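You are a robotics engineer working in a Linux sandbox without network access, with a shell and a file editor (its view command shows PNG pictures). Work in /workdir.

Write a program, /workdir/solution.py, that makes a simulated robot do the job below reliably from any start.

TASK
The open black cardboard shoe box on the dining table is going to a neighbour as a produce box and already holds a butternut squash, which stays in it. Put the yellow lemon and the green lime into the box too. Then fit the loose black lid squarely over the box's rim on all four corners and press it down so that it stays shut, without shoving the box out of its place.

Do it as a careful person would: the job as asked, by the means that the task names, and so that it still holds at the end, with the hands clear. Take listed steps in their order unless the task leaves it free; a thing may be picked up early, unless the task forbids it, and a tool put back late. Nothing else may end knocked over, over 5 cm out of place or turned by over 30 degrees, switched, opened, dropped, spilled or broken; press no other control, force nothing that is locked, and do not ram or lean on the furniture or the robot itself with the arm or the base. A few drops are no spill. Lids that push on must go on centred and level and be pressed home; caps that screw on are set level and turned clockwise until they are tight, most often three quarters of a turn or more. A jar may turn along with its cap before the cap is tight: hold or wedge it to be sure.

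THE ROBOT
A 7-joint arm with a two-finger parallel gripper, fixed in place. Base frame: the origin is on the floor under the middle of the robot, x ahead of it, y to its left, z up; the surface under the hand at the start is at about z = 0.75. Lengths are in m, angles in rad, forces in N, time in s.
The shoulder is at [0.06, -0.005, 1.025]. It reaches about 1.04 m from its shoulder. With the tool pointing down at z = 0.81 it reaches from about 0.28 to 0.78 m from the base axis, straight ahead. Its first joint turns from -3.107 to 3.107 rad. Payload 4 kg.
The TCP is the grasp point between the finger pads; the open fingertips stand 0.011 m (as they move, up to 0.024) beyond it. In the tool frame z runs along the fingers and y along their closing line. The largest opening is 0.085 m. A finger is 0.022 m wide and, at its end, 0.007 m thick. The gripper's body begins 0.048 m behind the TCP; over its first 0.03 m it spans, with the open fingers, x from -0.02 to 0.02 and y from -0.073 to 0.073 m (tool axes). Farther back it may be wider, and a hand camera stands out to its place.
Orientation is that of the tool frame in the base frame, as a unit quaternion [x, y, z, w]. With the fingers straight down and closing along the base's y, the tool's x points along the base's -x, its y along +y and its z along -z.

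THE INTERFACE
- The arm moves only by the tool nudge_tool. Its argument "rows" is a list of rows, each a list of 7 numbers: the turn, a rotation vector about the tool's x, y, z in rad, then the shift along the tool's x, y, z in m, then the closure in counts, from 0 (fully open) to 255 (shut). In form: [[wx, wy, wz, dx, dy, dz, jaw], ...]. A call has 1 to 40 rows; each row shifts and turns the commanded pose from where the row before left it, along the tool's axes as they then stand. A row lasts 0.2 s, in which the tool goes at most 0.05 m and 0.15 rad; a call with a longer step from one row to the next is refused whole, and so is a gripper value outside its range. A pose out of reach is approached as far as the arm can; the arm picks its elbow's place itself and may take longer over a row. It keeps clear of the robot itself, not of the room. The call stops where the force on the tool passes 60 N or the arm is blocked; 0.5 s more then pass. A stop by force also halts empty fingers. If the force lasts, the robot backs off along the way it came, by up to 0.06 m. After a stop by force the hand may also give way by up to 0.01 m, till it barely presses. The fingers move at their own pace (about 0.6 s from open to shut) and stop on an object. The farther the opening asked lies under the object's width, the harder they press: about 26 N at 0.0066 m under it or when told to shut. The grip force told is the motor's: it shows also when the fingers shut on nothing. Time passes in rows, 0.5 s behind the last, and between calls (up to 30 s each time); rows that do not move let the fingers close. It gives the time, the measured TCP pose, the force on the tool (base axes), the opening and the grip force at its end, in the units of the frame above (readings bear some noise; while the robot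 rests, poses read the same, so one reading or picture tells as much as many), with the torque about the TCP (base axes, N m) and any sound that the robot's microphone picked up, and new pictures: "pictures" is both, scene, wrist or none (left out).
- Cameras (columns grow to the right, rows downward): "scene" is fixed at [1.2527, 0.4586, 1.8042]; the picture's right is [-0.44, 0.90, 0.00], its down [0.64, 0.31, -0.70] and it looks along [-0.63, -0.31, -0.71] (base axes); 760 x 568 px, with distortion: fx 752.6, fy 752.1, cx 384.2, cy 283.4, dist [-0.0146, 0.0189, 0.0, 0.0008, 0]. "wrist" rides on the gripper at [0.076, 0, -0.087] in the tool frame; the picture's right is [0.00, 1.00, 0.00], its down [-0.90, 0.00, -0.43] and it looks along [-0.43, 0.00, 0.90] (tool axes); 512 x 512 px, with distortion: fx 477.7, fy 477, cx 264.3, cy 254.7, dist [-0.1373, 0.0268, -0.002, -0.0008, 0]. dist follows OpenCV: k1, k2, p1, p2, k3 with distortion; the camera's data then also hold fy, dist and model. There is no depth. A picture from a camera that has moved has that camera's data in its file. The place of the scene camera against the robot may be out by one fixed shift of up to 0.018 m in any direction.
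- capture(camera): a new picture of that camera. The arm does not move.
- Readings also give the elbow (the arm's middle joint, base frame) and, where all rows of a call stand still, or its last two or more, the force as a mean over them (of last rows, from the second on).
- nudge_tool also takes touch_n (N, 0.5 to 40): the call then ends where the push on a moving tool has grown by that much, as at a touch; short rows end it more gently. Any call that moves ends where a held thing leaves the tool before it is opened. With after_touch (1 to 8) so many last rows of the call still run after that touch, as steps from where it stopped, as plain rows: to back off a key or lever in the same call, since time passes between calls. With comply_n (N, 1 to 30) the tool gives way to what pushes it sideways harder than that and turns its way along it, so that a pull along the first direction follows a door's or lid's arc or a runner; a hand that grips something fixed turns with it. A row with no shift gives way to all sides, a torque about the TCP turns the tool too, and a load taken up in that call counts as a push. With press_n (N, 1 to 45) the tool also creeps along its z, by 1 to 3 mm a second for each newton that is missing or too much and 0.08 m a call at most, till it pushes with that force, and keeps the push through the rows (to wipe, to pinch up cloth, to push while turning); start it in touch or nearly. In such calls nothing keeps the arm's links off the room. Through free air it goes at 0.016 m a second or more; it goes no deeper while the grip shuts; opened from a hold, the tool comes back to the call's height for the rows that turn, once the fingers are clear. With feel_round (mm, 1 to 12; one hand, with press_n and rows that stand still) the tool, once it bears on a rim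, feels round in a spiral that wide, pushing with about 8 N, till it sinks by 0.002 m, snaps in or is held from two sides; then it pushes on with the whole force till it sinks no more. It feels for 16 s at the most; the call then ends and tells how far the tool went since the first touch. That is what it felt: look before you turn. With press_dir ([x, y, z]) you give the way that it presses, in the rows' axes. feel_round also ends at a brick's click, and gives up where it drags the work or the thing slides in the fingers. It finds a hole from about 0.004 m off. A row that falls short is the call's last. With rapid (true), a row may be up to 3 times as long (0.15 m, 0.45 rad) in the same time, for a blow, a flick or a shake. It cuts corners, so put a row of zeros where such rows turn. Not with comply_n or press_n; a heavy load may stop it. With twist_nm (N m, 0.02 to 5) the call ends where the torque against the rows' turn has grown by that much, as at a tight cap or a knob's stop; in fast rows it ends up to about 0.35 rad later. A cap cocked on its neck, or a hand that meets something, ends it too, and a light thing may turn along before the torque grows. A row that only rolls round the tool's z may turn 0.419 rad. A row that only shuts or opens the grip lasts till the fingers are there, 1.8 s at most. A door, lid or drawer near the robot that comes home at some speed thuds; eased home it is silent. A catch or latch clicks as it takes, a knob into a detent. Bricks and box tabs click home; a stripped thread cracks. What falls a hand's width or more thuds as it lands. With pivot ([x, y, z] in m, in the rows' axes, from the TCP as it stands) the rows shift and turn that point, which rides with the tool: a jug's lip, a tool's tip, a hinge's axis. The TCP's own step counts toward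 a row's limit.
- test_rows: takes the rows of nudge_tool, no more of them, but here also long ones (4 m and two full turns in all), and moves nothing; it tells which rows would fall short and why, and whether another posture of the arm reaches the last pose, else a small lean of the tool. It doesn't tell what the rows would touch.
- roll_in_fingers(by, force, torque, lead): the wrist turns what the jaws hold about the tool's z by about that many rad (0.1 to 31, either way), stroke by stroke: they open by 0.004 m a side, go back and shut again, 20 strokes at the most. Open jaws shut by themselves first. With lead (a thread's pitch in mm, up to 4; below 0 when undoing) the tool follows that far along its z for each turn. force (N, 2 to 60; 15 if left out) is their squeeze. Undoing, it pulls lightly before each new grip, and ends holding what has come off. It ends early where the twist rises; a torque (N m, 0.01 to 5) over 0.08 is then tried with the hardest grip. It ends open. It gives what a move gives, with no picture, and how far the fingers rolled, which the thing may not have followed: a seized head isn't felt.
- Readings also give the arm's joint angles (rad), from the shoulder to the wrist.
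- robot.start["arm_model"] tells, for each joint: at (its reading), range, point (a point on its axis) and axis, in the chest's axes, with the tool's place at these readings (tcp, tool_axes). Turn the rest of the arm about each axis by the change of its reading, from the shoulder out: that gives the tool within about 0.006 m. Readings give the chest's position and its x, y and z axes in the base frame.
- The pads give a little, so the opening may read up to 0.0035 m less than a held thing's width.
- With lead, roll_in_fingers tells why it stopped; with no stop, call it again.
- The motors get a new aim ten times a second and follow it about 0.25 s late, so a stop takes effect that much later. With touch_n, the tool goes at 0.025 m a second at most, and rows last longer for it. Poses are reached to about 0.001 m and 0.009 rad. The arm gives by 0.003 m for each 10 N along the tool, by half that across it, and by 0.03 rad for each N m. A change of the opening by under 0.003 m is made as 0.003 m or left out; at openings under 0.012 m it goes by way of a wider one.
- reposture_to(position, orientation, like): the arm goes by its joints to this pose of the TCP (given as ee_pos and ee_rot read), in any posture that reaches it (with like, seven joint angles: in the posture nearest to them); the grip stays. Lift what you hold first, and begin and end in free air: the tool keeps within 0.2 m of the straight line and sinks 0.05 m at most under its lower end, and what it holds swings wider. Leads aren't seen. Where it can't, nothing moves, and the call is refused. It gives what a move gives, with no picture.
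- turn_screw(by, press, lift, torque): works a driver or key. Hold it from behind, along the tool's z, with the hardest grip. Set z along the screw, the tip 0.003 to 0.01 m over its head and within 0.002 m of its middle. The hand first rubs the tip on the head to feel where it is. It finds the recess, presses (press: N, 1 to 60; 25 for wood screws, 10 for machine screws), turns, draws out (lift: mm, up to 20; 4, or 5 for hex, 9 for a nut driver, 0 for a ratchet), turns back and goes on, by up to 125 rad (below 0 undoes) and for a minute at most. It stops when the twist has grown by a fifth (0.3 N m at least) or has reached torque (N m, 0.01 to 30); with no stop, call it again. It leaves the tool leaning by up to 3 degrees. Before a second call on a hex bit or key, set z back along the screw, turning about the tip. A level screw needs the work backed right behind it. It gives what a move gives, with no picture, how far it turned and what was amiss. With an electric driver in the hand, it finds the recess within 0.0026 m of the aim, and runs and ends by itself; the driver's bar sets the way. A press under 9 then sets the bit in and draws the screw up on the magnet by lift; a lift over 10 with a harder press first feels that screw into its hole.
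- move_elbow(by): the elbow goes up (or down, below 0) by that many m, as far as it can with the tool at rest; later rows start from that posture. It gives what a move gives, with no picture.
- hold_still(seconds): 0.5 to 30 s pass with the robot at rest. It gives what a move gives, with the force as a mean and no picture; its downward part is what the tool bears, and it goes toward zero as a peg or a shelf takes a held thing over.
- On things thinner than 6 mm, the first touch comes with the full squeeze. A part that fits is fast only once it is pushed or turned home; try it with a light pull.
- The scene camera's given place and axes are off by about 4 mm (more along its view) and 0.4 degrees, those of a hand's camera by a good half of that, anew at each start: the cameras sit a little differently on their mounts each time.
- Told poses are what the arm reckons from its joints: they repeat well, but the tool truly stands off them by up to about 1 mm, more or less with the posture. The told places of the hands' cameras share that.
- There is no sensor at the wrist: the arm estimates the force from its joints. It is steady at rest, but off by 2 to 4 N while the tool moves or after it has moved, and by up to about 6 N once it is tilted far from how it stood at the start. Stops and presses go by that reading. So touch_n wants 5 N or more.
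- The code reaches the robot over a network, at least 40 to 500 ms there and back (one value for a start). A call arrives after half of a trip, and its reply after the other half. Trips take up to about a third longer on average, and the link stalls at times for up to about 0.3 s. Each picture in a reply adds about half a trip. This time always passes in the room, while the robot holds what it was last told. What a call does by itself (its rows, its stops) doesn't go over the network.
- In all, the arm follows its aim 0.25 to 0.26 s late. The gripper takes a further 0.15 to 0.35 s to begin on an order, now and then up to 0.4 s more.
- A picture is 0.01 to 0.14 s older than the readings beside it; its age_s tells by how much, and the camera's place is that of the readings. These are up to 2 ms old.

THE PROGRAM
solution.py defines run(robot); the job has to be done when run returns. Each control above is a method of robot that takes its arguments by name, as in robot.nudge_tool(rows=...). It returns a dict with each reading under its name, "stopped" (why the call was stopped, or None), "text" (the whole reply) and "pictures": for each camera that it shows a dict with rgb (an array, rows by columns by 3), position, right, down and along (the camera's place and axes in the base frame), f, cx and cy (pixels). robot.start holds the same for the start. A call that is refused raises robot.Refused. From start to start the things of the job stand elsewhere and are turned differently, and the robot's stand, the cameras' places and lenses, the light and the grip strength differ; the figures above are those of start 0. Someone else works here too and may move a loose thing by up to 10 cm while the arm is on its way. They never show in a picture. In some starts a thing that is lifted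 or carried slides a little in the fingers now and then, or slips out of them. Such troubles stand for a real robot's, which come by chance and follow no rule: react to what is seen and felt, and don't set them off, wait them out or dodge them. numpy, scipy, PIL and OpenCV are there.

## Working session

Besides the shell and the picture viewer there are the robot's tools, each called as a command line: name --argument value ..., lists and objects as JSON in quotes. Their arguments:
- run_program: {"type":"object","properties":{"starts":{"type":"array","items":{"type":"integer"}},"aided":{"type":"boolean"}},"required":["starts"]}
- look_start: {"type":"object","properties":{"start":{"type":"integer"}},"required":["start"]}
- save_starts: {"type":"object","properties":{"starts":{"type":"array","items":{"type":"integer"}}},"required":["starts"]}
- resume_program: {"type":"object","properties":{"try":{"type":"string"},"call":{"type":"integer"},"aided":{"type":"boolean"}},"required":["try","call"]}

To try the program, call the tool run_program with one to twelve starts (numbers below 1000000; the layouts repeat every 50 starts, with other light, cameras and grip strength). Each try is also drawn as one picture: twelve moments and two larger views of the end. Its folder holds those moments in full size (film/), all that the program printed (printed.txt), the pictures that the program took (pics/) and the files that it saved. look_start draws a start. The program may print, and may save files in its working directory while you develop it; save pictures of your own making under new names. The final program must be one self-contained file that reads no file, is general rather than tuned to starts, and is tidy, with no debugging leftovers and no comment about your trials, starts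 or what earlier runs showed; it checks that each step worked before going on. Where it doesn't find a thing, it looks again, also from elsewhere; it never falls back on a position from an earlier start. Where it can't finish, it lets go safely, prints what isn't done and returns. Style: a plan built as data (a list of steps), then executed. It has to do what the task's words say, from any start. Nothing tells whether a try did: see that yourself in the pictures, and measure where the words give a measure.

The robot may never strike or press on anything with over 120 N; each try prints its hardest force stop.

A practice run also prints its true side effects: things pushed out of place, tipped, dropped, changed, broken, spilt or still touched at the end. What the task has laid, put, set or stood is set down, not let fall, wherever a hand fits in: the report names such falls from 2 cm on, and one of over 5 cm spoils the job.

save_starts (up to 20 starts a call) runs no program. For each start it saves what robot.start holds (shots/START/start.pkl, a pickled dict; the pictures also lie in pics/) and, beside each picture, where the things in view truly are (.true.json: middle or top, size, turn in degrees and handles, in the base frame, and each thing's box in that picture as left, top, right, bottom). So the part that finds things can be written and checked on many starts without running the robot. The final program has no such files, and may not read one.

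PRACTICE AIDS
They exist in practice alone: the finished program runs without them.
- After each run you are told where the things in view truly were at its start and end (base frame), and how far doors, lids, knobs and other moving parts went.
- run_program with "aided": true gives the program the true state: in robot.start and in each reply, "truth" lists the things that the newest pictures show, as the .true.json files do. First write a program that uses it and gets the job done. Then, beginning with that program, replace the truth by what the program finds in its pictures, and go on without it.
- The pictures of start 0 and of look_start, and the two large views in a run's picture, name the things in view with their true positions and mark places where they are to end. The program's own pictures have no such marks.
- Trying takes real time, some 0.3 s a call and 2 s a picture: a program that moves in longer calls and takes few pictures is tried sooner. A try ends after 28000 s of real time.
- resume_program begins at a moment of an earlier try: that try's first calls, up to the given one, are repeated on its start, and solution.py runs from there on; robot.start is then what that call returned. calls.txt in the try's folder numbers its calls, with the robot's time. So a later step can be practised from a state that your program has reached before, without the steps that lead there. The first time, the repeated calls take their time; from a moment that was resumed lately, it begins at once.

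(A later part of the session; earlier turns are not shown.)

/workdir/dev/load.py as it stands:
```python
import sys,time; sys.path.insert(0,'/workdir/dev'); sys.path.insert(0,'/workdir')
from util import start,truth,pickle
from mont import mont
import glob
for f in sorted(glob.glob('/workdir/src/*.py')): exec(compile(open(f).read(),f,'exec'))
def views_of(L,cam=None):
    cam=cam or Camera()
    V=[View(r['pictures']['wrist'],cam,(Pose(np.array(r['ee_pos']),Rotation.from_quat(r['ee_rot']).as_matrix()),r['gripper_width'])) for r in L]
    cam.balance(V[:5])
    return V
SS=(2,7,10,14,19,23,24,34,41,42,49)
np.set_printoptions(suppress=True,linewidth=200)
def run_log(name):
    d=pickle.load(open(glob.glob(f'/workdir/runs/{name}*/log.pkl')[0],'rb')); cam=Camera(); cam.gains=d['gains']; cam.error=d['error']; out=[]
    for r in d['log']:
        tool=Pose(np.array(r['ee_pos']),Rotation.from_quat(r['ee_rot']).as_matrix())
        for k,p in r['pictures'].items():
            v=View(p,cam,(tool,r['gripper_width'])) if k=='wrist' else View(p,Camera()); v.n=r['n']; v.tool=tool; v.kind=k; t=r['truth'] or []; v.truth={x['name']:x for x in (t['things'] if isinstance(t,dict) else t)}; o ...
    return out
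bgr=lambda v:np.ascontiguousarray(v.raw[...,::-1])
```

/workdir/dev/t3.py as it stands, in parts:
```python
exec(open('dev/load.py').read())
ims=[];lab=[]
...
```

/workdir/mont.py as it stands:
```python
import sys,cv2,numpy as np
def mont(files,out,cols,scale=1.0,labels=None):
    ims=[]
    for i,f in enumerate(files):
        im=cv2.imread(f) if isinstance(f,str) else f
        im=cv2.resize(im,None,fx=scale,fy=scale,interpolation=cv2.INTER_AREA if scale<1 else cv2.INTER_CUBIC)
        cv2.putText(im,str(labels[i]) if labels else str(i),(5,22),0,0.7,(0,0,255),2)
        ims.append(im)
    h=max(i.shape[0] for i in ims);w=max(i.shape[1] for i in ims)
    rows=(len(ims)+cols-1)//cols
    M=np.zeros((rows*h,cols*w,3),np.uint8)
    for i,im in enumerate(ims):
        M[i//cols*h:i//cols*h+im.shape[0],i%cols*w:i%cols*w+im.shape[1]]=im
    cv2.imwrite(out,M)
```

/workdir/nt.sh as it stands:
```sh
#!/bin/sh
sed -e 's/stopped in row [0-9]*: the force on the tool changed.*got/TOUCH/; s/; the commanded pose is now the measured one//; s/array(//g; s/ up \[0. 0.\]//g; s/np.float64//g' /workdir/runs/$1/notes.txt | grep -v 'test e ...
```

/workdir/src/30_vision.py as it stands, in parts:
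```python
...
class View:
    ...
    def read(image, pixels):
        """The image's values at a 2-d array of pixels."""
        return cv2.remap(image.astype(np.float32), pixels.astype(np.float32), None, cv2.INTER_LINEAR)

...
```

run_program --starts '[23,51,58,61,62,63,66,67,68,71,72,75]' --aided true

```text
start 23: the program ran to its end; ended at 333 s after 203 calls; force stops 0; side effects: none; picture: runs/027_start23/film.png
truly, at the start (base frame, m): lemon middle [0.717, -0.197, 0.778], turned 14.0 degrees; shoe box middle [0.45, 0.01, 0.808], turned -90.0 degrees; lime middle [0.808, 0.131, 0.773], turned 63.0 degrees; butternut squash middle [0.485, 0.008, 0.804], turned -90.0 degrees
truly, at the end (base frame, m): shoe box middle [0.45, 0.009, 0.808], turned -90.0 degrees; box lid middle [0.45, 0.009, 0.853], turned -90.0 degrees
truly, parts that move: dial turns from 0 (shut) to 355 (open) degrees: 0 at the start, 0 to 0 on the way, 0 at the end
The lemon and the lime are in the box, and its lid is shut.

start 51: the program ran to its end; ended at 407 s after 265 calls; force stops 0; side effects: none; picture: runs/027_start51/film.png
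truly, at the start (base frame, m): lemon middle [0.703, -0.193, 0.778], turned -80.0 degrees; shoe box middle [0.5, 0.06, 0.808], turned -90.0 degrees; lime middle [0.794, -0.095, 0.773], turned -145.0 degrees; butternut squash middle [0.535, 0.058, 0.804], turned -90.0 degrees; napkin middle [0.52, -0.221, 0.752], its own corners [[0.63, -0.129, 0.751], [0.623, -0.128, 0.752], [0.625, -0.136, 0.753], [0.627, -0.139, 0.754]], 26% lying open
truly, at the end (base frame, m): shoe box middle [0.5, 0.057, 0.808], turned -90.0 degrees; box lid middle [0.517, 0.056, 0.866], turned -90.0 degrees
truly, parts that move: dial turns from 0 (shut) to 355 (open) degrees: 0 at the start, 0 to 0 on the way, 0 at the end
Not done: fit the lid over all four corners; press the lid shut

start 58: the program ran to its end; ended at 344 s after 191 calls; force stops 0; side effects: none; picture: runs/027_start58/film.png
truly, at the start (base frame, m): lemon middle [0.823, -0.177, 0.778], turned -100.0 degrees; shoe box middle [0.5, 0.06, 0.808], turned -90.0 degrees; lime middle [0.696, 0.056, 0.773], turned 112.0 degrees; napkin middle [0.52, -0.221, 0.752], its own corners [[0.63, -0.129, 0.751], [0.623, -0.128, 0.752], [0.625, -0.135, 0.753], [0.627, -0.139, 0.754]], 26% lying open; butternut squash middle [0.535, 0.059, 0.804], turned -90.0 degrees; dial middle [0.75, -0.3, 0.798], turned to 0.0 degrees (shut 0.0, open 355.0)
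truly, at the end (base frame, m): shoe box middle [0.501, 0.059, 0.808], turned -90.0 degrees; box lid middle [0.501, 0.058, 0.853], turned -90.0 degrees
truly, parts that move: dial turns from 0 (shut) to 355 (open) degrees: 0 at the start, 0 to 0 on the way, 0 at the end
The lemon and the lime are in the box, and its lid is shut.

start 61: the program ran to its end; ended at 309 s after 194 calls; force stops 0; side effects: none; picture: runs/027_start61/film.png
truly, at the start (base frame, m): lemon middle [0.739, 0.078, 0.778], turned 85.0 degrees; shoe box middle [0.55, 0.16, 0.808], turned -90.0 degrees; lime middle [0.815, -0.03, 0.773], turned 89.0 degrees; napkin middle [0.57, -0.121, 0.752], its own corners [[0.68, -0.029, 0.751], [0.673, -0.028, 0.752], [0.675, -0.036, 0.753], [0.677, -0.039, 0.754]], 26% lying open
truly, at the end (base frame, m): shoe box middle [0.551, 0.16, 0.808], turned -90.0 degrees; box lid middle [0.551, 0.16, 0.852], turned -90.0 degrees
truly, parts that move: dial turns from 0 (shut) to 355 (open) degrees: 0 at the start, 0 to 0 on the way, 0 at the end
The lemon and the lime are in the box, and its lid is shut.

start 62: the program ran to its end; ended at 336 s after 215 calls; force stops 0; side effects: none; picture: runs/027_start62/film.png
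truly, at the start (base frame, m): lemon middle [0.737, -0.021, 0.778], turned -110.0 degrees; shoe box middle [0.55, 0.06, 0.808], turned -90.0 degrees; lime middle [0.843, -0.134, 0.773], turned 61.0 degrees; butternut squash middle [0.585, 0.059, 0.804], turned -90.0 degrees
truly, at the end (base frame, m): shoe box middle [0.548, 0.06, 0.808], turned -90.0 degrees; box lid middle [0.548, 0.06, 0.853], turned 90.0 degrees
truly, parts that move: dial turns from 0 (shut) to 355 (open) degrees: 0 at the start, 0 to 0 on the way, 0 at the end
The lemon and the lime are in the box, and its lid is shut.

start 63: the program ran to its end; ended at 312 s after 193 calls; force stops 0; side effects: none; picture: runs/027_start63/film.png
truly, at the start (base frame, m): lemon middle [0.81, -0.043, 0.778], turned 73.0 degrees; shoe box middle [0.55, 0.11, 0.808], turned -90.0 degrees; lime middle [0.722, -0.006, 0.773], turned 167.0 degrees; box lid middle [0.45, 0.44, 0.768], turned 180.0 degrees
truly, at the end (base frame, m): shoe box middle [0.551, 0.11, 0.808], turned -90.0 degrees; box lid middle [0.551, 0.11, 0.852], turned -90.0 degrees
truly, parts that move: dial turns from 0 (shut) to 355 (open) degrees: 0 at the start, 0 to 0 on the way, 0 at the end
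The lemon and the lime are in the box, and its lid is shut.

start 66: the program ran to its end; ended at 374 s after 191 calls; force stops 0; side effects: none; picture: runs/027_start66/film.png
truly, at the start (base frame, m): lemon middle [0.792, -0.159, 0.778], turned 119.0 degrees; shoe box middle [0.55, 0.06, 0.808], turned -90.0 degrees; lime middle [0.705, 0.059, 0.773], turned -172.0 degrees
truly, at the end (base frame, m): shoe box middle [0.551, 0.059, 0.808], turned -90.0 degrees; box lid middle [0.551, 0.059, 0.853], turned -90.0 degrees
truly, parts that move: dial turns from 0 (shut) to 355 (open) degrees: 0 at the start, 0 to 0 on the way, 0 at the end
The lemon and the lime are in the box, and its lid is shut.

start 67: the program ran to its end; ended at 381 s after 189 calls; force stops 0; side effects: none; picture: runs/027_start67/film.png
truly, at the start (base frame, m): lemon middle [0.867, -0.125, 0.778], turned 112.0 degrees; shoe box middle [0.55, 0.06, 0.808], turned -90.0 degrees; lime middle [0.701, -0.065, 0.773], turned -153.0 degrees; butternut squash middle [0.585, 0.058, 0.804], turned -90.0 degrees
truly, at the end (base frame, m): lemon middle [0.517, -0.003, 0.784], turned -1.0 degrees; shoe box middle [0.55, 0.06, 0.808], turned -90.0 degrees; lime middle [0.496, 0.106, 0.777], turned -156.0 degrees; box lid middle [0.458, 0.405, 0.768], turned -176.0 degrees
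truly, parts that move: dial turns from 0 (shut) to 355 (open) degrees: 0 at the start, 0 to 0 on the way, 0 at the end
lay the lid on the box: the lid does not show between the fingers
lay the lid on the box: the arm finds no clear way
lay the lid on the box: the arm finds no clear way
lay the lid on the box: the arm finds no clear way
Not done: lay the lid on the box; fit the lid over all four corners; press the lid shut

start 68: the program ran to its end; ended at 345 s after 190 calls; force stops 0; side effects: none; picture: runs/027_start68/film.png
truly, at the start (base frame, m): lemon middle [0.809, -0.143, 0.778], turned -151.0 degrees; shoe box middle [0.6, 0.11, 0.808], turned -90.0 degrees; lime middle [0.755, 0.099, 0.773], turned 37.0 degrees; butternut squash middle [0.635, 0.108, 0.804], turned -90.0 degrees
truly, at the end (base frame, m): shoe box middle [0.601, 0.11, 0.808], turned -90.0 degrees; box lid middle [0.601, 0.11, 0.852], turned -90.0 degrees
truly, parts that move: dial turns from 0 (shut) to 355 (open) degrees: 0 at the start, 0 to 0 on the way, 0 at the end
The lemon and the lime are in the box, and its lid is shut.

start 71: the program ran to its end; ended at 308 s after 193 calls; force stops 0; side effects: none; picture: runs/027_start71/film.png
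truly, at the start (base frame, m): lemon middle [0.85, -0.136, 0.778], turned -133.0 degrees; shoe box middle [0.6, 0.11, 0.808], turned -90.0 degrees; lime middle [0.766, 0.13, 0.773], turned 25.0 degrees; butternut squash middle [0.635, 0.108, 0.804], turned -90.0 degrees; napkin middle [0.62, -0.171, 0.752], its own corners [[0.73, -0.079, 0.751], [0.723, -0.078, 0.752], [0.725, -0.086, 0.753], [0.727, -0.089, 0.754]], 26% lying open
truly, at the end (base frame, m): shoe box middle [0.601, 0.109, 0.808], turned -90.0 degrees; box lid middle [0.601, 0.109, 0.852], turned -90.0 degrees
truly, parts that move: dial turns from 0 (shut) to 355 (open) degrees: 0 at the start, 0 to 0 on the way, 0 at the end
The lemon and the lime are in the box, and its lid is shut.

start 72: the program ran to its end; ended at 347 s after 198 calls; force stops 0; side effects: none; picture: runs/027_start72/film.png
truly, at the start (base frame, m): lemon middle [0.72, -0.086, 0.778], turned 64.0 degrees; shoe box middle [0.5, 0.16, 0.808], turned -90.0 degrees; lime middle [0.677, 0.16, 0.773], turned 104.0 degrees; box lid middle [0.4, 0.49, 0.768], turned 180.0 degrees; butternut squash middle [0.535, 0.158, 0.804], turned -90.0 degrees
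truly, at the end (base frame, m): shoe box middle [0.501, 0.16, 0.808], turned -90.0 degrees; box lid middle [0.501, 0.16, 0.852], turned -90.0 degrees
truly, parts that move: dial turns from 0 (shut) to 355 (open) degrees: 0 at the start, 0 to 0 on the way, 0 at the end
The lemon and the lime are in the box, and its lid is shut.

start 75: the program ran to its end; ended at 323 s after 195 calls; force stops 0; side effects: none; picture: runs/027_start75/film.png
truly, at the start (base frame, m): lemon middle [0.692, -0.13, 0.778], turned 31.0 degrees; shoe box middle [0.5, 0.11, 0.808], turned -90.0 degrees; lime middle [0.7, 0.066, 0.773], turned 67.0 degrees; napkin middle [0.52, -0.171, 0.752], its own corners [[0.63, -0.079, 0.751], [0.623, -0.078, 0.752], [0.625, -0.086, 0.753], [0.627, -0.089, 0.754]], 26% lying open
truly, at the end (base frame, m): shoe box middle [0.501, 0.109, 0.808], turned -90.0 degrees; box lid middle [0.501, 0.108, 0.853], turned -90.0 degrees
truly, parts that move: dial turns from 0 (shut) to 355 (open) degrees: 0 at the start, 0 to 0 on the way, 0 at the end
The lemon and the lime are in the box, and its lid is shut.
```

```bash
cd /workdir; ./nt.sh 027_start51 | sed -n '/plan_lid/,$p' | cut -c1-150; echo; ./nt.sh 027_start67 | sed -n '/plan_lid/,$p' | cut -c1-190 | head -30; grep -h rss runs/027*/notes.txt | tr '\n' ' '; python - <<'E'
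exec(open('dev/load.py').read())
V=run_log('027_start67'); W=[v for v in V if abs(v.told.R[2,2])<0.4]
V2=run_log('027_start51'); W2=[v for v in V2 if abs(v.told.R[2,2])<0.4]; i=V2.index(W2[-1])
A=W+W2+V2[i+1:i+3]
mont([bgr(v) for v in A],'v/a.png',5,0.7,[v.n for v in A])
E
```

```text
115 plan_lid ((38.2), -1, [ 0.94, -0.34,  0.  ]), '[0.3989 0.3904 0.786 ] yaw -0.0', '[0.4988 0.0594 0.866 ] yaw 90.1')
122 fit_held_lid (0.69, [ 0.2, -1.3]))
126    T box lid [0.4, 0.39, 0.768] -180.0 0
126 fit_held_lid (0.66, [ 1.1, -0.8]))
140    T box lid [0.485, 0.051, 0.996] -85.0 1
140 fit_held_lid (0.68, [31.5, -2.4]))
143    T box lid [0.513, 0.077, 0.951] -91.0 12
143 fit_held_lid (0.59, [30.5, -3.2]))
162    T box lid [0.513, 0.074, 0.882] -92.0 12
162 see_lid_on_box ('[0.5133 0.0757 0.9003] yaw 88.2 up [9.7 6.5]', [33., 66., -5., 28.]))
162 == lay the lid on the box True 269
180    T lemon [0.45, -0.017, 0.784] 6.0 34
180    T shoe box [0.5, 0.057, 0.808] -90.0 0
180    T lime [0.447, 0.083, 0.777] 10.0 0
180    T box lid [0.517, 0.056, 0.866] -90.0 11
180    T butternut squash [0.535, 0.056, 0.804] -90.0 0
180 see_lid_on_box ('[0.5077 0.0571 0.8981] yaw 90.2 up [-0.7  0.1]', [30., 27., 29., 26.]))
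197 see_lid_on_box ('[0.507  0.0567 0.8982] yaw 90.2 up [-0.9 -0.1]', [30., 27., 30., 27.]))
214 see_lid_on_box ('[0.5073 0.0574 0.8982] yaw 90.2 up [-1.2  0. ]', [30., 26., 30., 26.]))
231 see_lid_on_box ('[0.5073 0.057  0.8984] yaw 90.2 up [-0.9 -0. ]', [30., 27., 30., 27.]))
248 see_lid_on_box ('[0.507  0.0572 0.8986] yaw 90.2 up [-1.5  0. ]', [31., 26., 31., 26.]))
265 see_lid_on_box ('[0.5079 0.0569 0.8981] yaw 90.2 up [-0.7  0.1]', [30., 27., 29., 27.]))
265 == fit the lid over all four corners False 407
rss 270 cpu 47

116 plan_lid ((38.8), 1, [0.94, 0.34, 0.  ]), '[0.4519 0.3912 0.786 ] yaw -0.2', '[0.5518 0.0599 0.866 ] yaw -90.2')
124 fit_held_lid (0.74, [-0.5,  0.4]))
128 fit_held_lid (0.73, [-0.1,  0.4]))
142    T box lid [0.551, 0.061, 0.998] 90.0 0
142 fit_held_lid (0.57, [ 0.8, -1.5]))
145    T box lid [0.565, 0.045, 0.952] 90.0 12
145 fit_held_lid (0.33, [-11.4,   6.5]))
148    T box lid [0.57, 0.043, 0.947] 92.0 13
148 fit_held_lid (0.6, [ 37.7, -20.1]))
151    T box lid [0.567, 0.044, 0.969] 89.0 13
151 fit_held_lid (0.28, [12.4,  8. ]))
183 reposture_to REFUSED it found no way there; nothing moved [ 2.35  0.99  0.78  2.11  1.5   0.94 -1.37] [ 2.21  0.31  1.09  1.78  1.07  1.16 -1.  ] [0.26 0.47 1.  ] [0.
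184 reposture_to REFUSED it found no way there; nothing moved [ 2.35  0.99  0.78  2.11  1.5   0.94 -1.37] [ 2.28  0.65  0.93  1.95  1.28  1.05 -1.18] [0.26 0.47 1.  ] [0.
186 reposture_to REFUSED it found no way there; nothing moved [ 2.31  0.81  0.84  2.03  1.38  1.   -1.26] [ 2.28  0.65  0.93  1.95  1.28  1.05 -1.18] [0.29 0.46 1.07] [0.
189 == lay the lid on the box False 380
rss 270 cpu 37
rss 277 cpu 39 rss 270 cpu 47 rss 270 cpu 33 rss 269 cpu 35 rss 270 cpu 35 rss 270 cpu 37 rss 270 cpu 38 rss 270 cpu 37 rss 270 cpu 35 rss 269 cpu 34 rss 270 cpu 38 rss 270 cpu 39 
```

View /workdir/v/a.png

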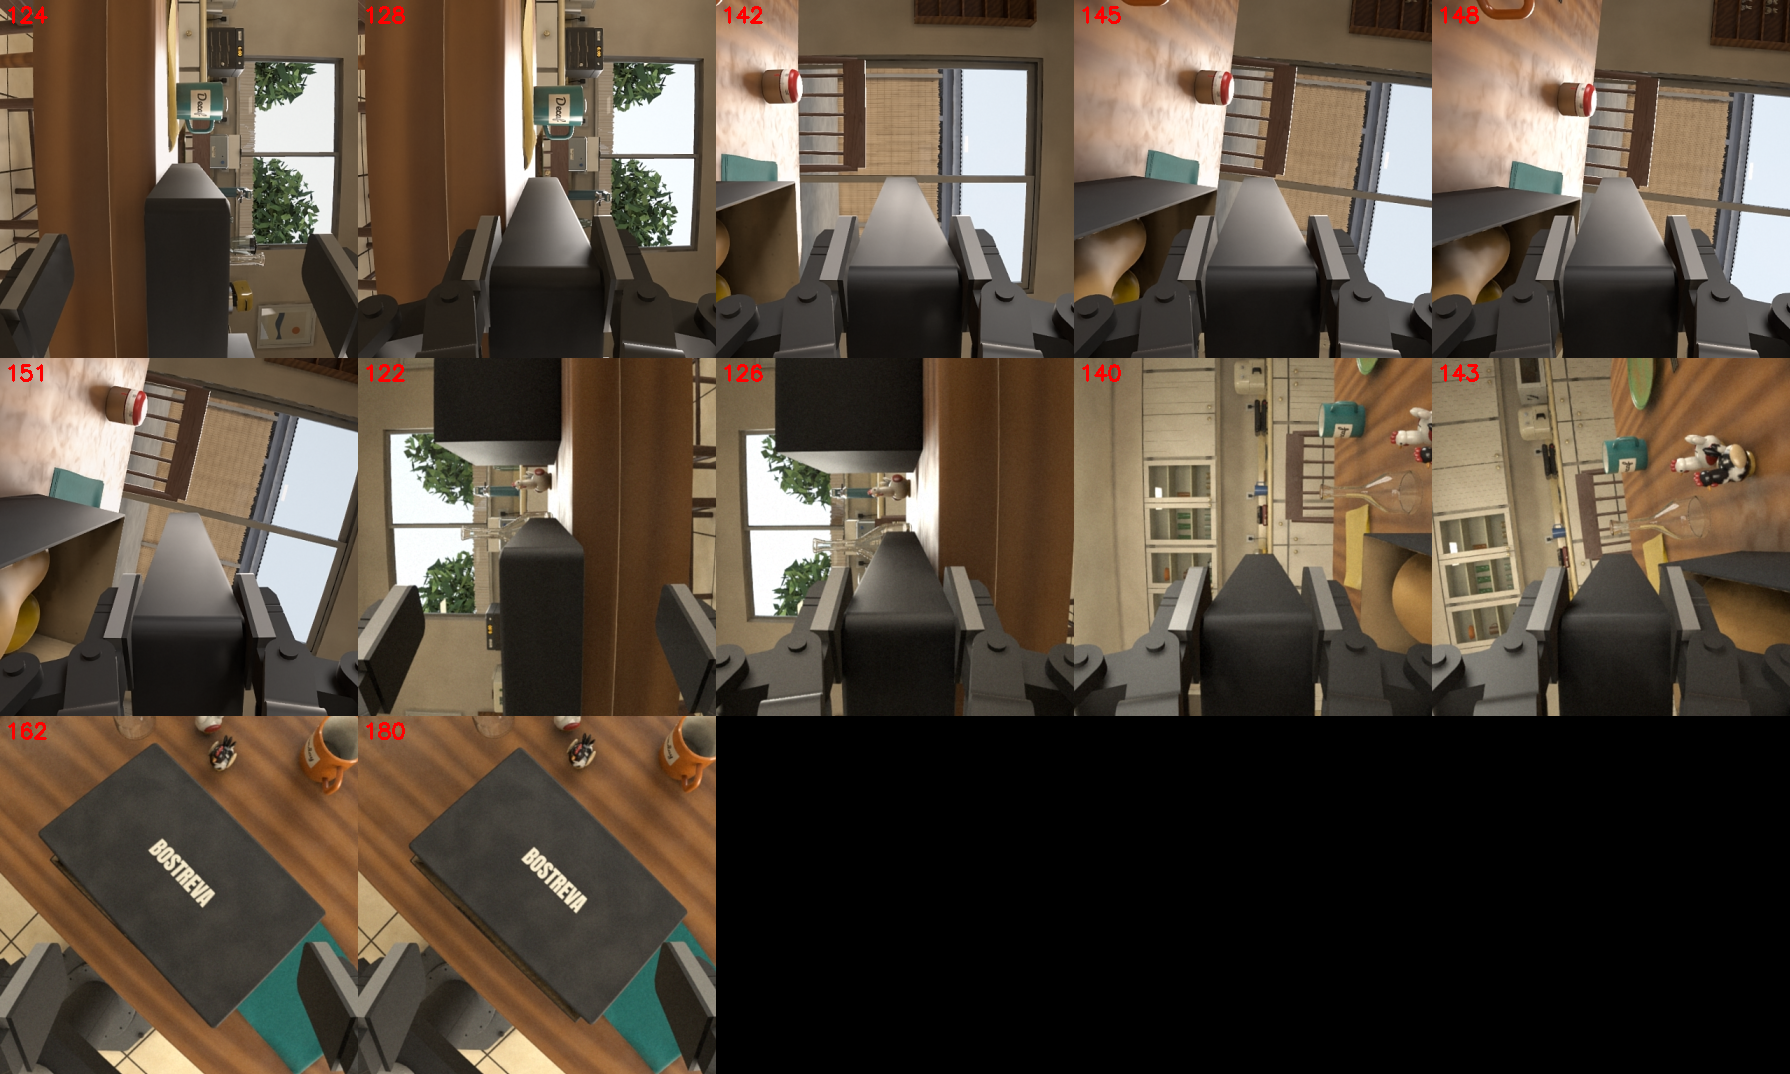

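```bash
cd /workdir; wc -l src/*.py; cat src/10_head.py src/20_arm.py
```

```text
  113 src/10_head.py
  305 src/20_arm.py
  396 src/30_vision.py
  113 src/40_room.py
  143 src/50_fruit.py
  148 src/60_lid.py
  498 src/70_steps.py
 1716 total
"""Put the lemon and the lime into the shoe box, fit the lid over its rim and press it shut."""
from functools import reduce
from itertools import product
from typing import Callable, NamedTuple

import cv2
import numpy as np
from scipy import ndimage
from scipy.optimize import least_squares
from scipy.spatial import cKDTree
from scipy.spatial.transform import Rotation

# Sizes of the things (length, width, height), in m.
TABLE_Z = 0.75
BOX = np.array([0.311, 0.191, 0.116])
LID = np.array([0.319, 0.199, 0.036])
CARD = 0.003
RIM_Z = TABLE_Z + BOX[2]
SHUT_Z = RIM_Z + 0.004
FLAT = 0.025
TALLEST = 0.17
CLEAR_Z = TABLE_Z + TALLEST + 0.06

# The robot.
MAX_OPENING = 0.085
WRIST_BACK = 0.309
REACH = 0.728
SHOULDER = np.array([0.06, 0.0, 1.025])
PLATFORM = (np.array([0.045, 0.05, 0.71]), np.array([0.127, 0.172, 0.032]))
MAST = (np.array([-0.045, 0.175]), 0.025)

X, Y, UP = np.eye(3)
TOOL_DOWN = np.diag([-1.0, 1.0, -1.0])


class Trouble(Exception):
    """A step did not work out."""


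# ---------------------------------------------------------------------------------------------
# Geometry
# ---------------------------------------------------------------------------------------------

def unit(v):
    return np.asarray(v, float) / np.linalg.norm(v)


def turn(axis, angle=1.0):
    return Rotation.from_rotvec(np.asarray(axis, float) * angle).as_matrix()


def turn_vector(R):
    return Rotation.from_matrix(R).as_rotvec()


def heading(angle):
    return np.array([np.cos(angle), np.sin(angle), 0.0])


def frame(z, y):
    """The axes with this z and a y as near to the given one as can be."""
    z = unit(z)
    y = unit(y - np.dot(y, z) * z)
    return np.column_stack([np.cross(y, z), y, z])


def block_gap(points, middle, half):
    """Distance of points from an axis-aligned block, negative inside it."""
    d = np.abs(points - middle) - half
    return np.linalg.norm(np.maximum(d, 0), axis=-1) + np.minimum(d.max(-1), 0)


def lattice(*axes):
    return np.stack(np.meshgrid(*axes, indexing="ij"), -1)


class Pose(NamedTuple):
    p: np.ndarray
    R: np.ndarray

    def __matmul__(self, other):
        return Pose(self.place(other.p), self.R @ other.R)

    def inverse(self):
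        return Pose(-self.p @ self.R, self.R.T)

    def place(self, points):
        return np.asarray(points) @ self.R.T + self.p

    def local(self, points):
        return (np.asarray(points) - self.p) @ self.R

    def shifted(self, by):
        return Pose(self.p + by, self.R)

    def at_height(self, z):
        return self.shifted((z - self.p[2]) * UP)

    def backed(self, by):
        return self.shifted(-by * self.R[:, 2])

    def changed(self, change):
        """The pose shifted by change[:3] and turned by change[3:], in its own axes."""
        return self @ Pose(np.asarray(change[:3], float), turn(change[3:]))

    @property
    def yaw(self):
        return np.arctan2(self.R[1, 0], self.R[0, 0])


def level_pose(x, y, z, yaw):
    return Pose(np.array([x, y, z]), turn(UP, yaw))


# ---------------------------------------------------------------------------------------------
# The arm
# ---------------------------------------------------------------------------------------------

NO_LOAD = np.zeros((0, 4))
GENTLE_N = 12.0
TOUCH_N = 7.0


def fingertip(opening):
    """How far the fingertips stand beyond the TCP."""
    return 0.024 - 0.053 * (1 - np.sqrt(1 - ((opening / 2 - 0.005) / 0.0572) ** 2))


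def hand_blocks(opening):
    """The hand as blocks (middles, half sizes) in the tool frame, the two pads first."""
    pad, tip = opening / 2, fingertip(opening)
    fingers = [(0.011, pad, pad + 0.008, tip - 0.038, tip),
               (0.008, pad, pad + 0.014, tip - 0.040, tip - 0.012),
               (0.014, pad - 0.004, pad + 0.031, tip - 0.062, tip - 0.036)]
    spans = [((-x, side * y0, z0), (x, side * y1, z1))
             for x, y0, y1, z0, z1 in fingers for side in (-1, 1)]
    wide = max(pad + 0.031, 0.064)
    spans += [((-0.020, -wide, -0.100), (0.020, wide, -0.048)),
              ((-0.038, -0.042, -0.240), (0.038, 0.042, -0.098)),
              ((-0.056, -0.022, -0.118), (-0.030, 0.022, -0.078)),
              ((0.061, -0.022, -0.116), (0.098, 0.022, -0.081)),
              ((0.030, -0.010, -0.128), (0.070, 0.010, -0.103)),
              ((0.030, -0.046, -0.166), (0.079, 0.046, -0.135))]
    low, high = np.array(spans).transpose(1, 0, 2)
    return (low + high) / 2, np.abs(high - low) / 2


def stretch(tcp, tool):
    """How far from the shoulder the wrist is with the tool at these places and axes."""
    return np.linalg.norm(tcp - WRIST_BACK * tool[..., 2] - SHOULDER, axis=-1)


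class Kinematics:
    """Forward and inverse kinematics, for batches of postures."""

    def __init__(self, start):
        model = start["arm_model"]
        chest = Pose(np.array(start["chest position"]), np.array(start["chest axes"]).T)
        self.at = np.array(model["at"])
        self.low, self.high = np.array(model["range"]).T
        self.points = chest.place(model["point"])
        self.axes = np.array([unit(chest.R @ axis) for axis in model["axis"]])
        self.tool = chest @ Pose(np.array(model["tcp"]), turn(turn_vector(np.array(model["tool_axes"]).T)))

    def forward(self, q):
        """The TCPs, the tool axes, and each joint's point and axis."""
        q = np.atleast_2d(q)
        R, t = np.tile(np.eye(3), (len(q), 1, 1)), np.zeros((len(q), 3))
        points, axes = [], []
        for i in range(7):
            points.append(R @ self.points[i] + t)
            axes.append(R @ self.axes[i])
            R = R @ turn(np.outer(q[:, i] - self.at[i], self.axes[i]))
            t = points[-1] - R @ self.points[i]
        return R @ self.tool.p + t, R @ self.tool.R, np.stack(points, 1), np.stack(axes, 1)

    def pose(self, q):
        tcp, tool, _, _ = self.forward(q)
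        return Pose(tcp[0], turn(turn_vector(tool[0])))

    def inverse(self, pose, seeds):
        """The postures at this pose that the seeds lead to."""
        q = np.array(seeds, float)
        for _ in range(30):
            tcp, tool, points, axes = self.forward(q)
            miss = np.hstack([pose.p - tcp, 0.3 * turn_vector(pose.R @ tool.transpose(0, 2, 1))])
            J = np.concatenate([np.cross(axes, tcp[:, None] - points), 0.3 * axes], 2)
            step = (J @ np.linalg.solve(J.transpose(0, 2, 1) @ J + 4e-4 * np.eye(6), miss[..., None]))[..., 0]
            step *= np.minimum(1, 0.5 / (np.abs(step).max(1, keepdims=True) + 1e-9))
            q = np.clip(q + step, self.low + 0.02, self.high - 0.02)
        return q[np.linalg.norm(miss, axis=1) < 5e-4]

    def links(self, q):
        """The upper arm, the forearm and the wrist as balls (centres, radii)."""
        tcp, tool, points, _ = self.forward(q)
        parts = [(points[:, 1], points[:, 3], 0.048, 8), (points[:, 3], points[:, 5], 0.046, 6),
                 (points[:, 5], tcp - 0.16 * tool[:, :, 2], 0.040, 4)]
        centres = [a[:, None] + np.linspace(0, 1, n)[:, None] * (b - a)[:, None] for a, b, _, n in parts]
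        return np.concatenate(centres, 1), np.concatenate([[r] * n for _, _, r, n in parts])


class Arm:
    """Moves the robot, keeps it clear of the room and checks that it arrives."""

    HAND_BALLS = np.array([[0, -0.035, -0.005, 0.025], [0, 0.035, -0.005, 0.025], [0, -0.04, -0.06, 0.036],
                           [0, 0.04, -0.06, 0.036], [-0.015, 0, -0.11, 0.048], [0.078, 0, -0.1, 0.03],
                           [0.05, 0, -0.15, 0.045]])

    def __init__(self, robot, room):
        self.robot, self.room = robot, room
        self.kinematics = Kinematics(robot.start)
        self.random = np.random.default_rng(0)
        self.reading = robot.start
        self.aim = self.pose
        self.jaw = 0.0
        self.load = NO_LOAD
        self.heard_snap = False

    @property
    def pose(self):
        return Pose(np.array(self.reading["ee_pos"]), Rotation.from_quat(self.reading["ee_rot"]).as_matrix())

    @property
    def posture(self):
        return np.array(self.reading["joint angles"])

    @property
    def opening(self):
        return self.reading["gripper_width"]

    @property
    def asked(self):
        return MAX_OPENING * (1 - self.jaw / 255)

    @property
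    def holding(self):
        return self.reading["grip_force"] > 3 and self.opening > 0.02

    # Planning

    def clearance(self, q, travelling=False):
        """How far each posture keeps from the room and from the robot itself.

        When travelling, all that moves has to stay above whatever may stand on the table.
        """
        links, link_radii = self.kinematics.links(q)
        tcp, tool, _, _ = self.kinematics.forward(q)
        balls = np.vstack([self.HAND_BALLS, self.load])
        centres = np.concatenate([links, tcp[:, None] + balls[:, :3] @ tool.transpose(0, 2, 1)], 1)
        radii = np.concatenate([link_radii, balls[:, 3]])
        room = self.room.headroom(centres) - radii if travelling else self.room.gap(links) - link_radii
        mast = np.linalg.norm(centres[..., :2] - MAST[0], axis=-1) - MAST[1]
        stand = np.minimum(block_gap(centres, *PLATFORM), mast) + 0.015 - radii
        column = block_gap(centres[:, 10:], SHOULDER - 0.13 * UP, [0.0, 0.0, 0.15]) - 0.05 - radii[10:]
        upper_arm = np.linalg.norm(centres[:, 17:, None] - centres[:, None, :8], axis=-1).min(2) - 0.05 - radii[17:]
        ahead = centres[:, 7:, 0] + 0.27
        elbow = centres[:, 7:8]
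        elbow_ahead = np.where(elbow[..., 2] < 1.3, elbow[..., 0] + 0.09, 1)
        return np.hstack([room, stand, column, upper_arm, ahead, elbow_ahead]).min(1)

    def strain(self, q):
        """A cost that rises near obstacles and near the joints' ends."""
        to_end = np.minimum(q - self.kinematics.low, self.kinematics.high - q)
        gap = self.clearance(q)
        return np.where(gap > 0, 4 * np.exp(-gap / 0.02) + 2 * np.exp(-to_end / 0.15).sum(1), np.inf)

    def chain(self, poses, from_here=False):
        """The cost and the postures of the easiest unbroken way through these poses, or None."""
        if max(stretch(pose.p, pose.R) for pose in poses) > REACH:
            return None
        here, layers = self.posture, []
        last, total = here[None], np.zeros(1)
        for i, pose in enumerate(poses):
            free = i == 0 and not from_here
            near = last[self.random.integers(len(last), size=max(len(last), 60))]
            seeds = np.vstack([last, near + self.random.normal(0, 0.3 if i == 0 else 0.15, near.shape)])
            if free:
                seeds = np.vstack([seeds, self.random.uniform(self.kinematics.low, self.kinematics.high, (300, 7))])
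            q = self.kinematics.inverse(pose, seeds)
            if not len(q):
                return None
            steps = np.abs(q[:, None] - last)
            if free:
                costs = 0.25 * np.linalg.norm(steps, axis=2)
            else:
                costs = total + np.where(steps.max(2) < 0.7, (steps ** 2).sum(2), np.inf)
            total = costs.min(1) + self.strain(q)
            order = np.argsort(total)[:np.isfinite(total).sum()]
            if not len(order):
                return None
            keep = order[np.unique(np.round(q[order] / 0.18), axis=0, return_index=True)[1]]
            last, total = q[keep], total[keep]
            layers.append((last, costs.argmin(1)[keep]))
        i, postures = total.argmin(), []
        for q, before in reversed(layers):
            postures.insert(0, q[i])
            i = before[i]
        return total.min(), postures

    def routes(self, goal):
        """Clear ways in joint space from here to a posture, as lists of postures, the shortest first."""
        here = self.posture
        need = min(0.03, self.clearance(np.array([here, goal]), True).min() - 0.004)
        along = np.linspace(0, 1, 16)[:, None]
        spread = self.random.uniform(0.05, 0.9, (600, 1)) * self.random.normal(size=(600, 7))
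        vias = here + self.random.uniform(0.2, 0.8, (600, 1)) * (goal - here) + spread
        vias = np.clip(vias, self.kinematics.low + 0.1, self.kinematics.high - 0.1)
        length = np.linalg.norm(vias - here, axis=1) + np.linalg.norm(vias - goal, axis=1)
        for way in [[goal]] + [[via, goal] for via in vias[np.argsort(length)]]:
            q = np.vstack([a + along * (b - a) for a, b in zip([here] + way, way)])
            if self.clearance(q, True).min() >= need:
                yield way

    # Moving

    def note(self, reading):
        self.reading = reading
        self.heard_snap |= "snap" in reading["text"]

    def reposture(self, q, pose=None, halvings=2):
        """Goes to a posture by the joints, in shorter stages if the whole way is refused."""
        pose = pose or self.kinematics.pose(q)
        for _ in range(3):
            try:
                self.note(self.robot.reposture_to(position=pose.p.tolist(), like=q.tolist(),
                                                  orientation=Rotation.from_matrix(pose.R).as_quat().tolist()))
            except self.robot.Refused:
                if not halvings:
                    raise
                self.reposture((self.posture + q) / 2, halvings=halvings - 1)
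                return self.reposture(q, pose, halvings - 1)
            self.aim = self.pose
            self.check_stop()
            if self.arrived(pose):
                return None
        raise Trouble("the arm did not arrive")

    def travel(self, goal, pose):
        """Goes through free air to a posture that has this pose."""
        for _, skip in zip(range(4), (0, 1, 5, 20)):
            way = next((w for i, w in enumerate(self.routes(goal)) if i >= skip), None)
            if way is None:
                break
            try:
                for end in way:
                    steps = np.linspace(self.posture, end, 2 + int(np.abs(end - self.posture).max() / 0.9))[1:]
                    for i, q in enumerate(steps, 1):
                        self.reposture(q, pose if end is goal and i == len(steps) else None)
                return
            except self.robot.Refused:
                continue
        raise Trouble("the arm finds no clear way")

    def rows(self, goal, step, swing):
        spin = turn_vector(self.aim.R.T @ goal.R)
        shift = goal.p - self.aim.p
        count = int(max(np.linalg.norm(shift) / step, np.linalg.norm(spin) / swing)) + 1
        return [[*(spin / count).tolist(), *(shift / count @ self.aim.R @ turn(spin, i / count)).tolist(), self.jaw]
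                for i in range(count)]

    def line(self, goal, step=0.03, swing=0.1, touch=None):
        """Goes straight to a pose. With touch, a push of so many N ends the move; it tells whether one did."""
        for _ in range(5):
            rows = self.rows(goal, step, swing)[:40]
            if "every row is in reach" not in self.robot.test_rows(rows=rows)["text"]:
                raise Trouble("the arm cannot follow a straight line here")
            self.nudge(rows, **({"touch_n": touch} if touch else {}))
            if touch and "force" in (self.reading["stopped"] or ""):
                return True
            self.check_stop()
            if self.arrived(goal):
                return False
        raise Trouble("the hand did not arrive")

    def nudge(self, rows, **options):
        self.note(self.robot.nudge_tool(rows=rows, **options))
        self.aim = self.pose

    def arrived(self, goal):
        off = goal.inverse() @ self.pose
        there = np.linalg.norm(off.p) < 0.005 and np.linalg.norm(turn_vector(off.R)) < 0.03
        self.aim = goal if there else self.pose
        return there

    def check_stop(self):
        """Raises if the last move was stopped, unless for a held thing that turns out not to be lost."""
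        why = self.reading["stopped"]
        if why and ("left the tool" not in why or (len(self.load) and not self.regrip())):
            raise Trouble(f"the arm was stopped ({why})")

    def set_opening(self, opening):
        self.jaw = float(np.clip(255 * (1 - opening / MAX_OPENING), 0, 255))
        self.note(self.robot.nudge_tool(rows=[[0, 0, 0, 0, 0, 0, self.jaw]] * 5))

    def rise(self, z=CLEAR_Z):
        """Goes straight up to this height, drawing in towards the shoulder if it is out of reach."""
        if self.aim.p[2] < z - 0.005:
            goal = self.aim.at_height(z)
            inwards = unit((SHOULDER - goal.backed(WRIST_BACK).p) * [1, 1, 0])
            while stretch(*goal) > REACH - 0.01:
                goal = goal.shifted(0.01 * inwards)
            self.line(goal)

    def shut(self):
        self.set_opening(0.0)

    def squeeze(self):
        """Closes the fingers in small steps till they hold a fruit without bruising it; tells whether they do."""
        while self.asked > 0.03:
            if self.reading["grip_force"] >= GENTLE_N:
                return True
            self.set_opening(self.asked - 0.0031)
        return False

    def regrip(self):
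        """Lets the fingers settle and take up any slack; tells whether they still hold something."""
        self.set_opening(self.asked)
        return self.squeeze() or self.holding
```

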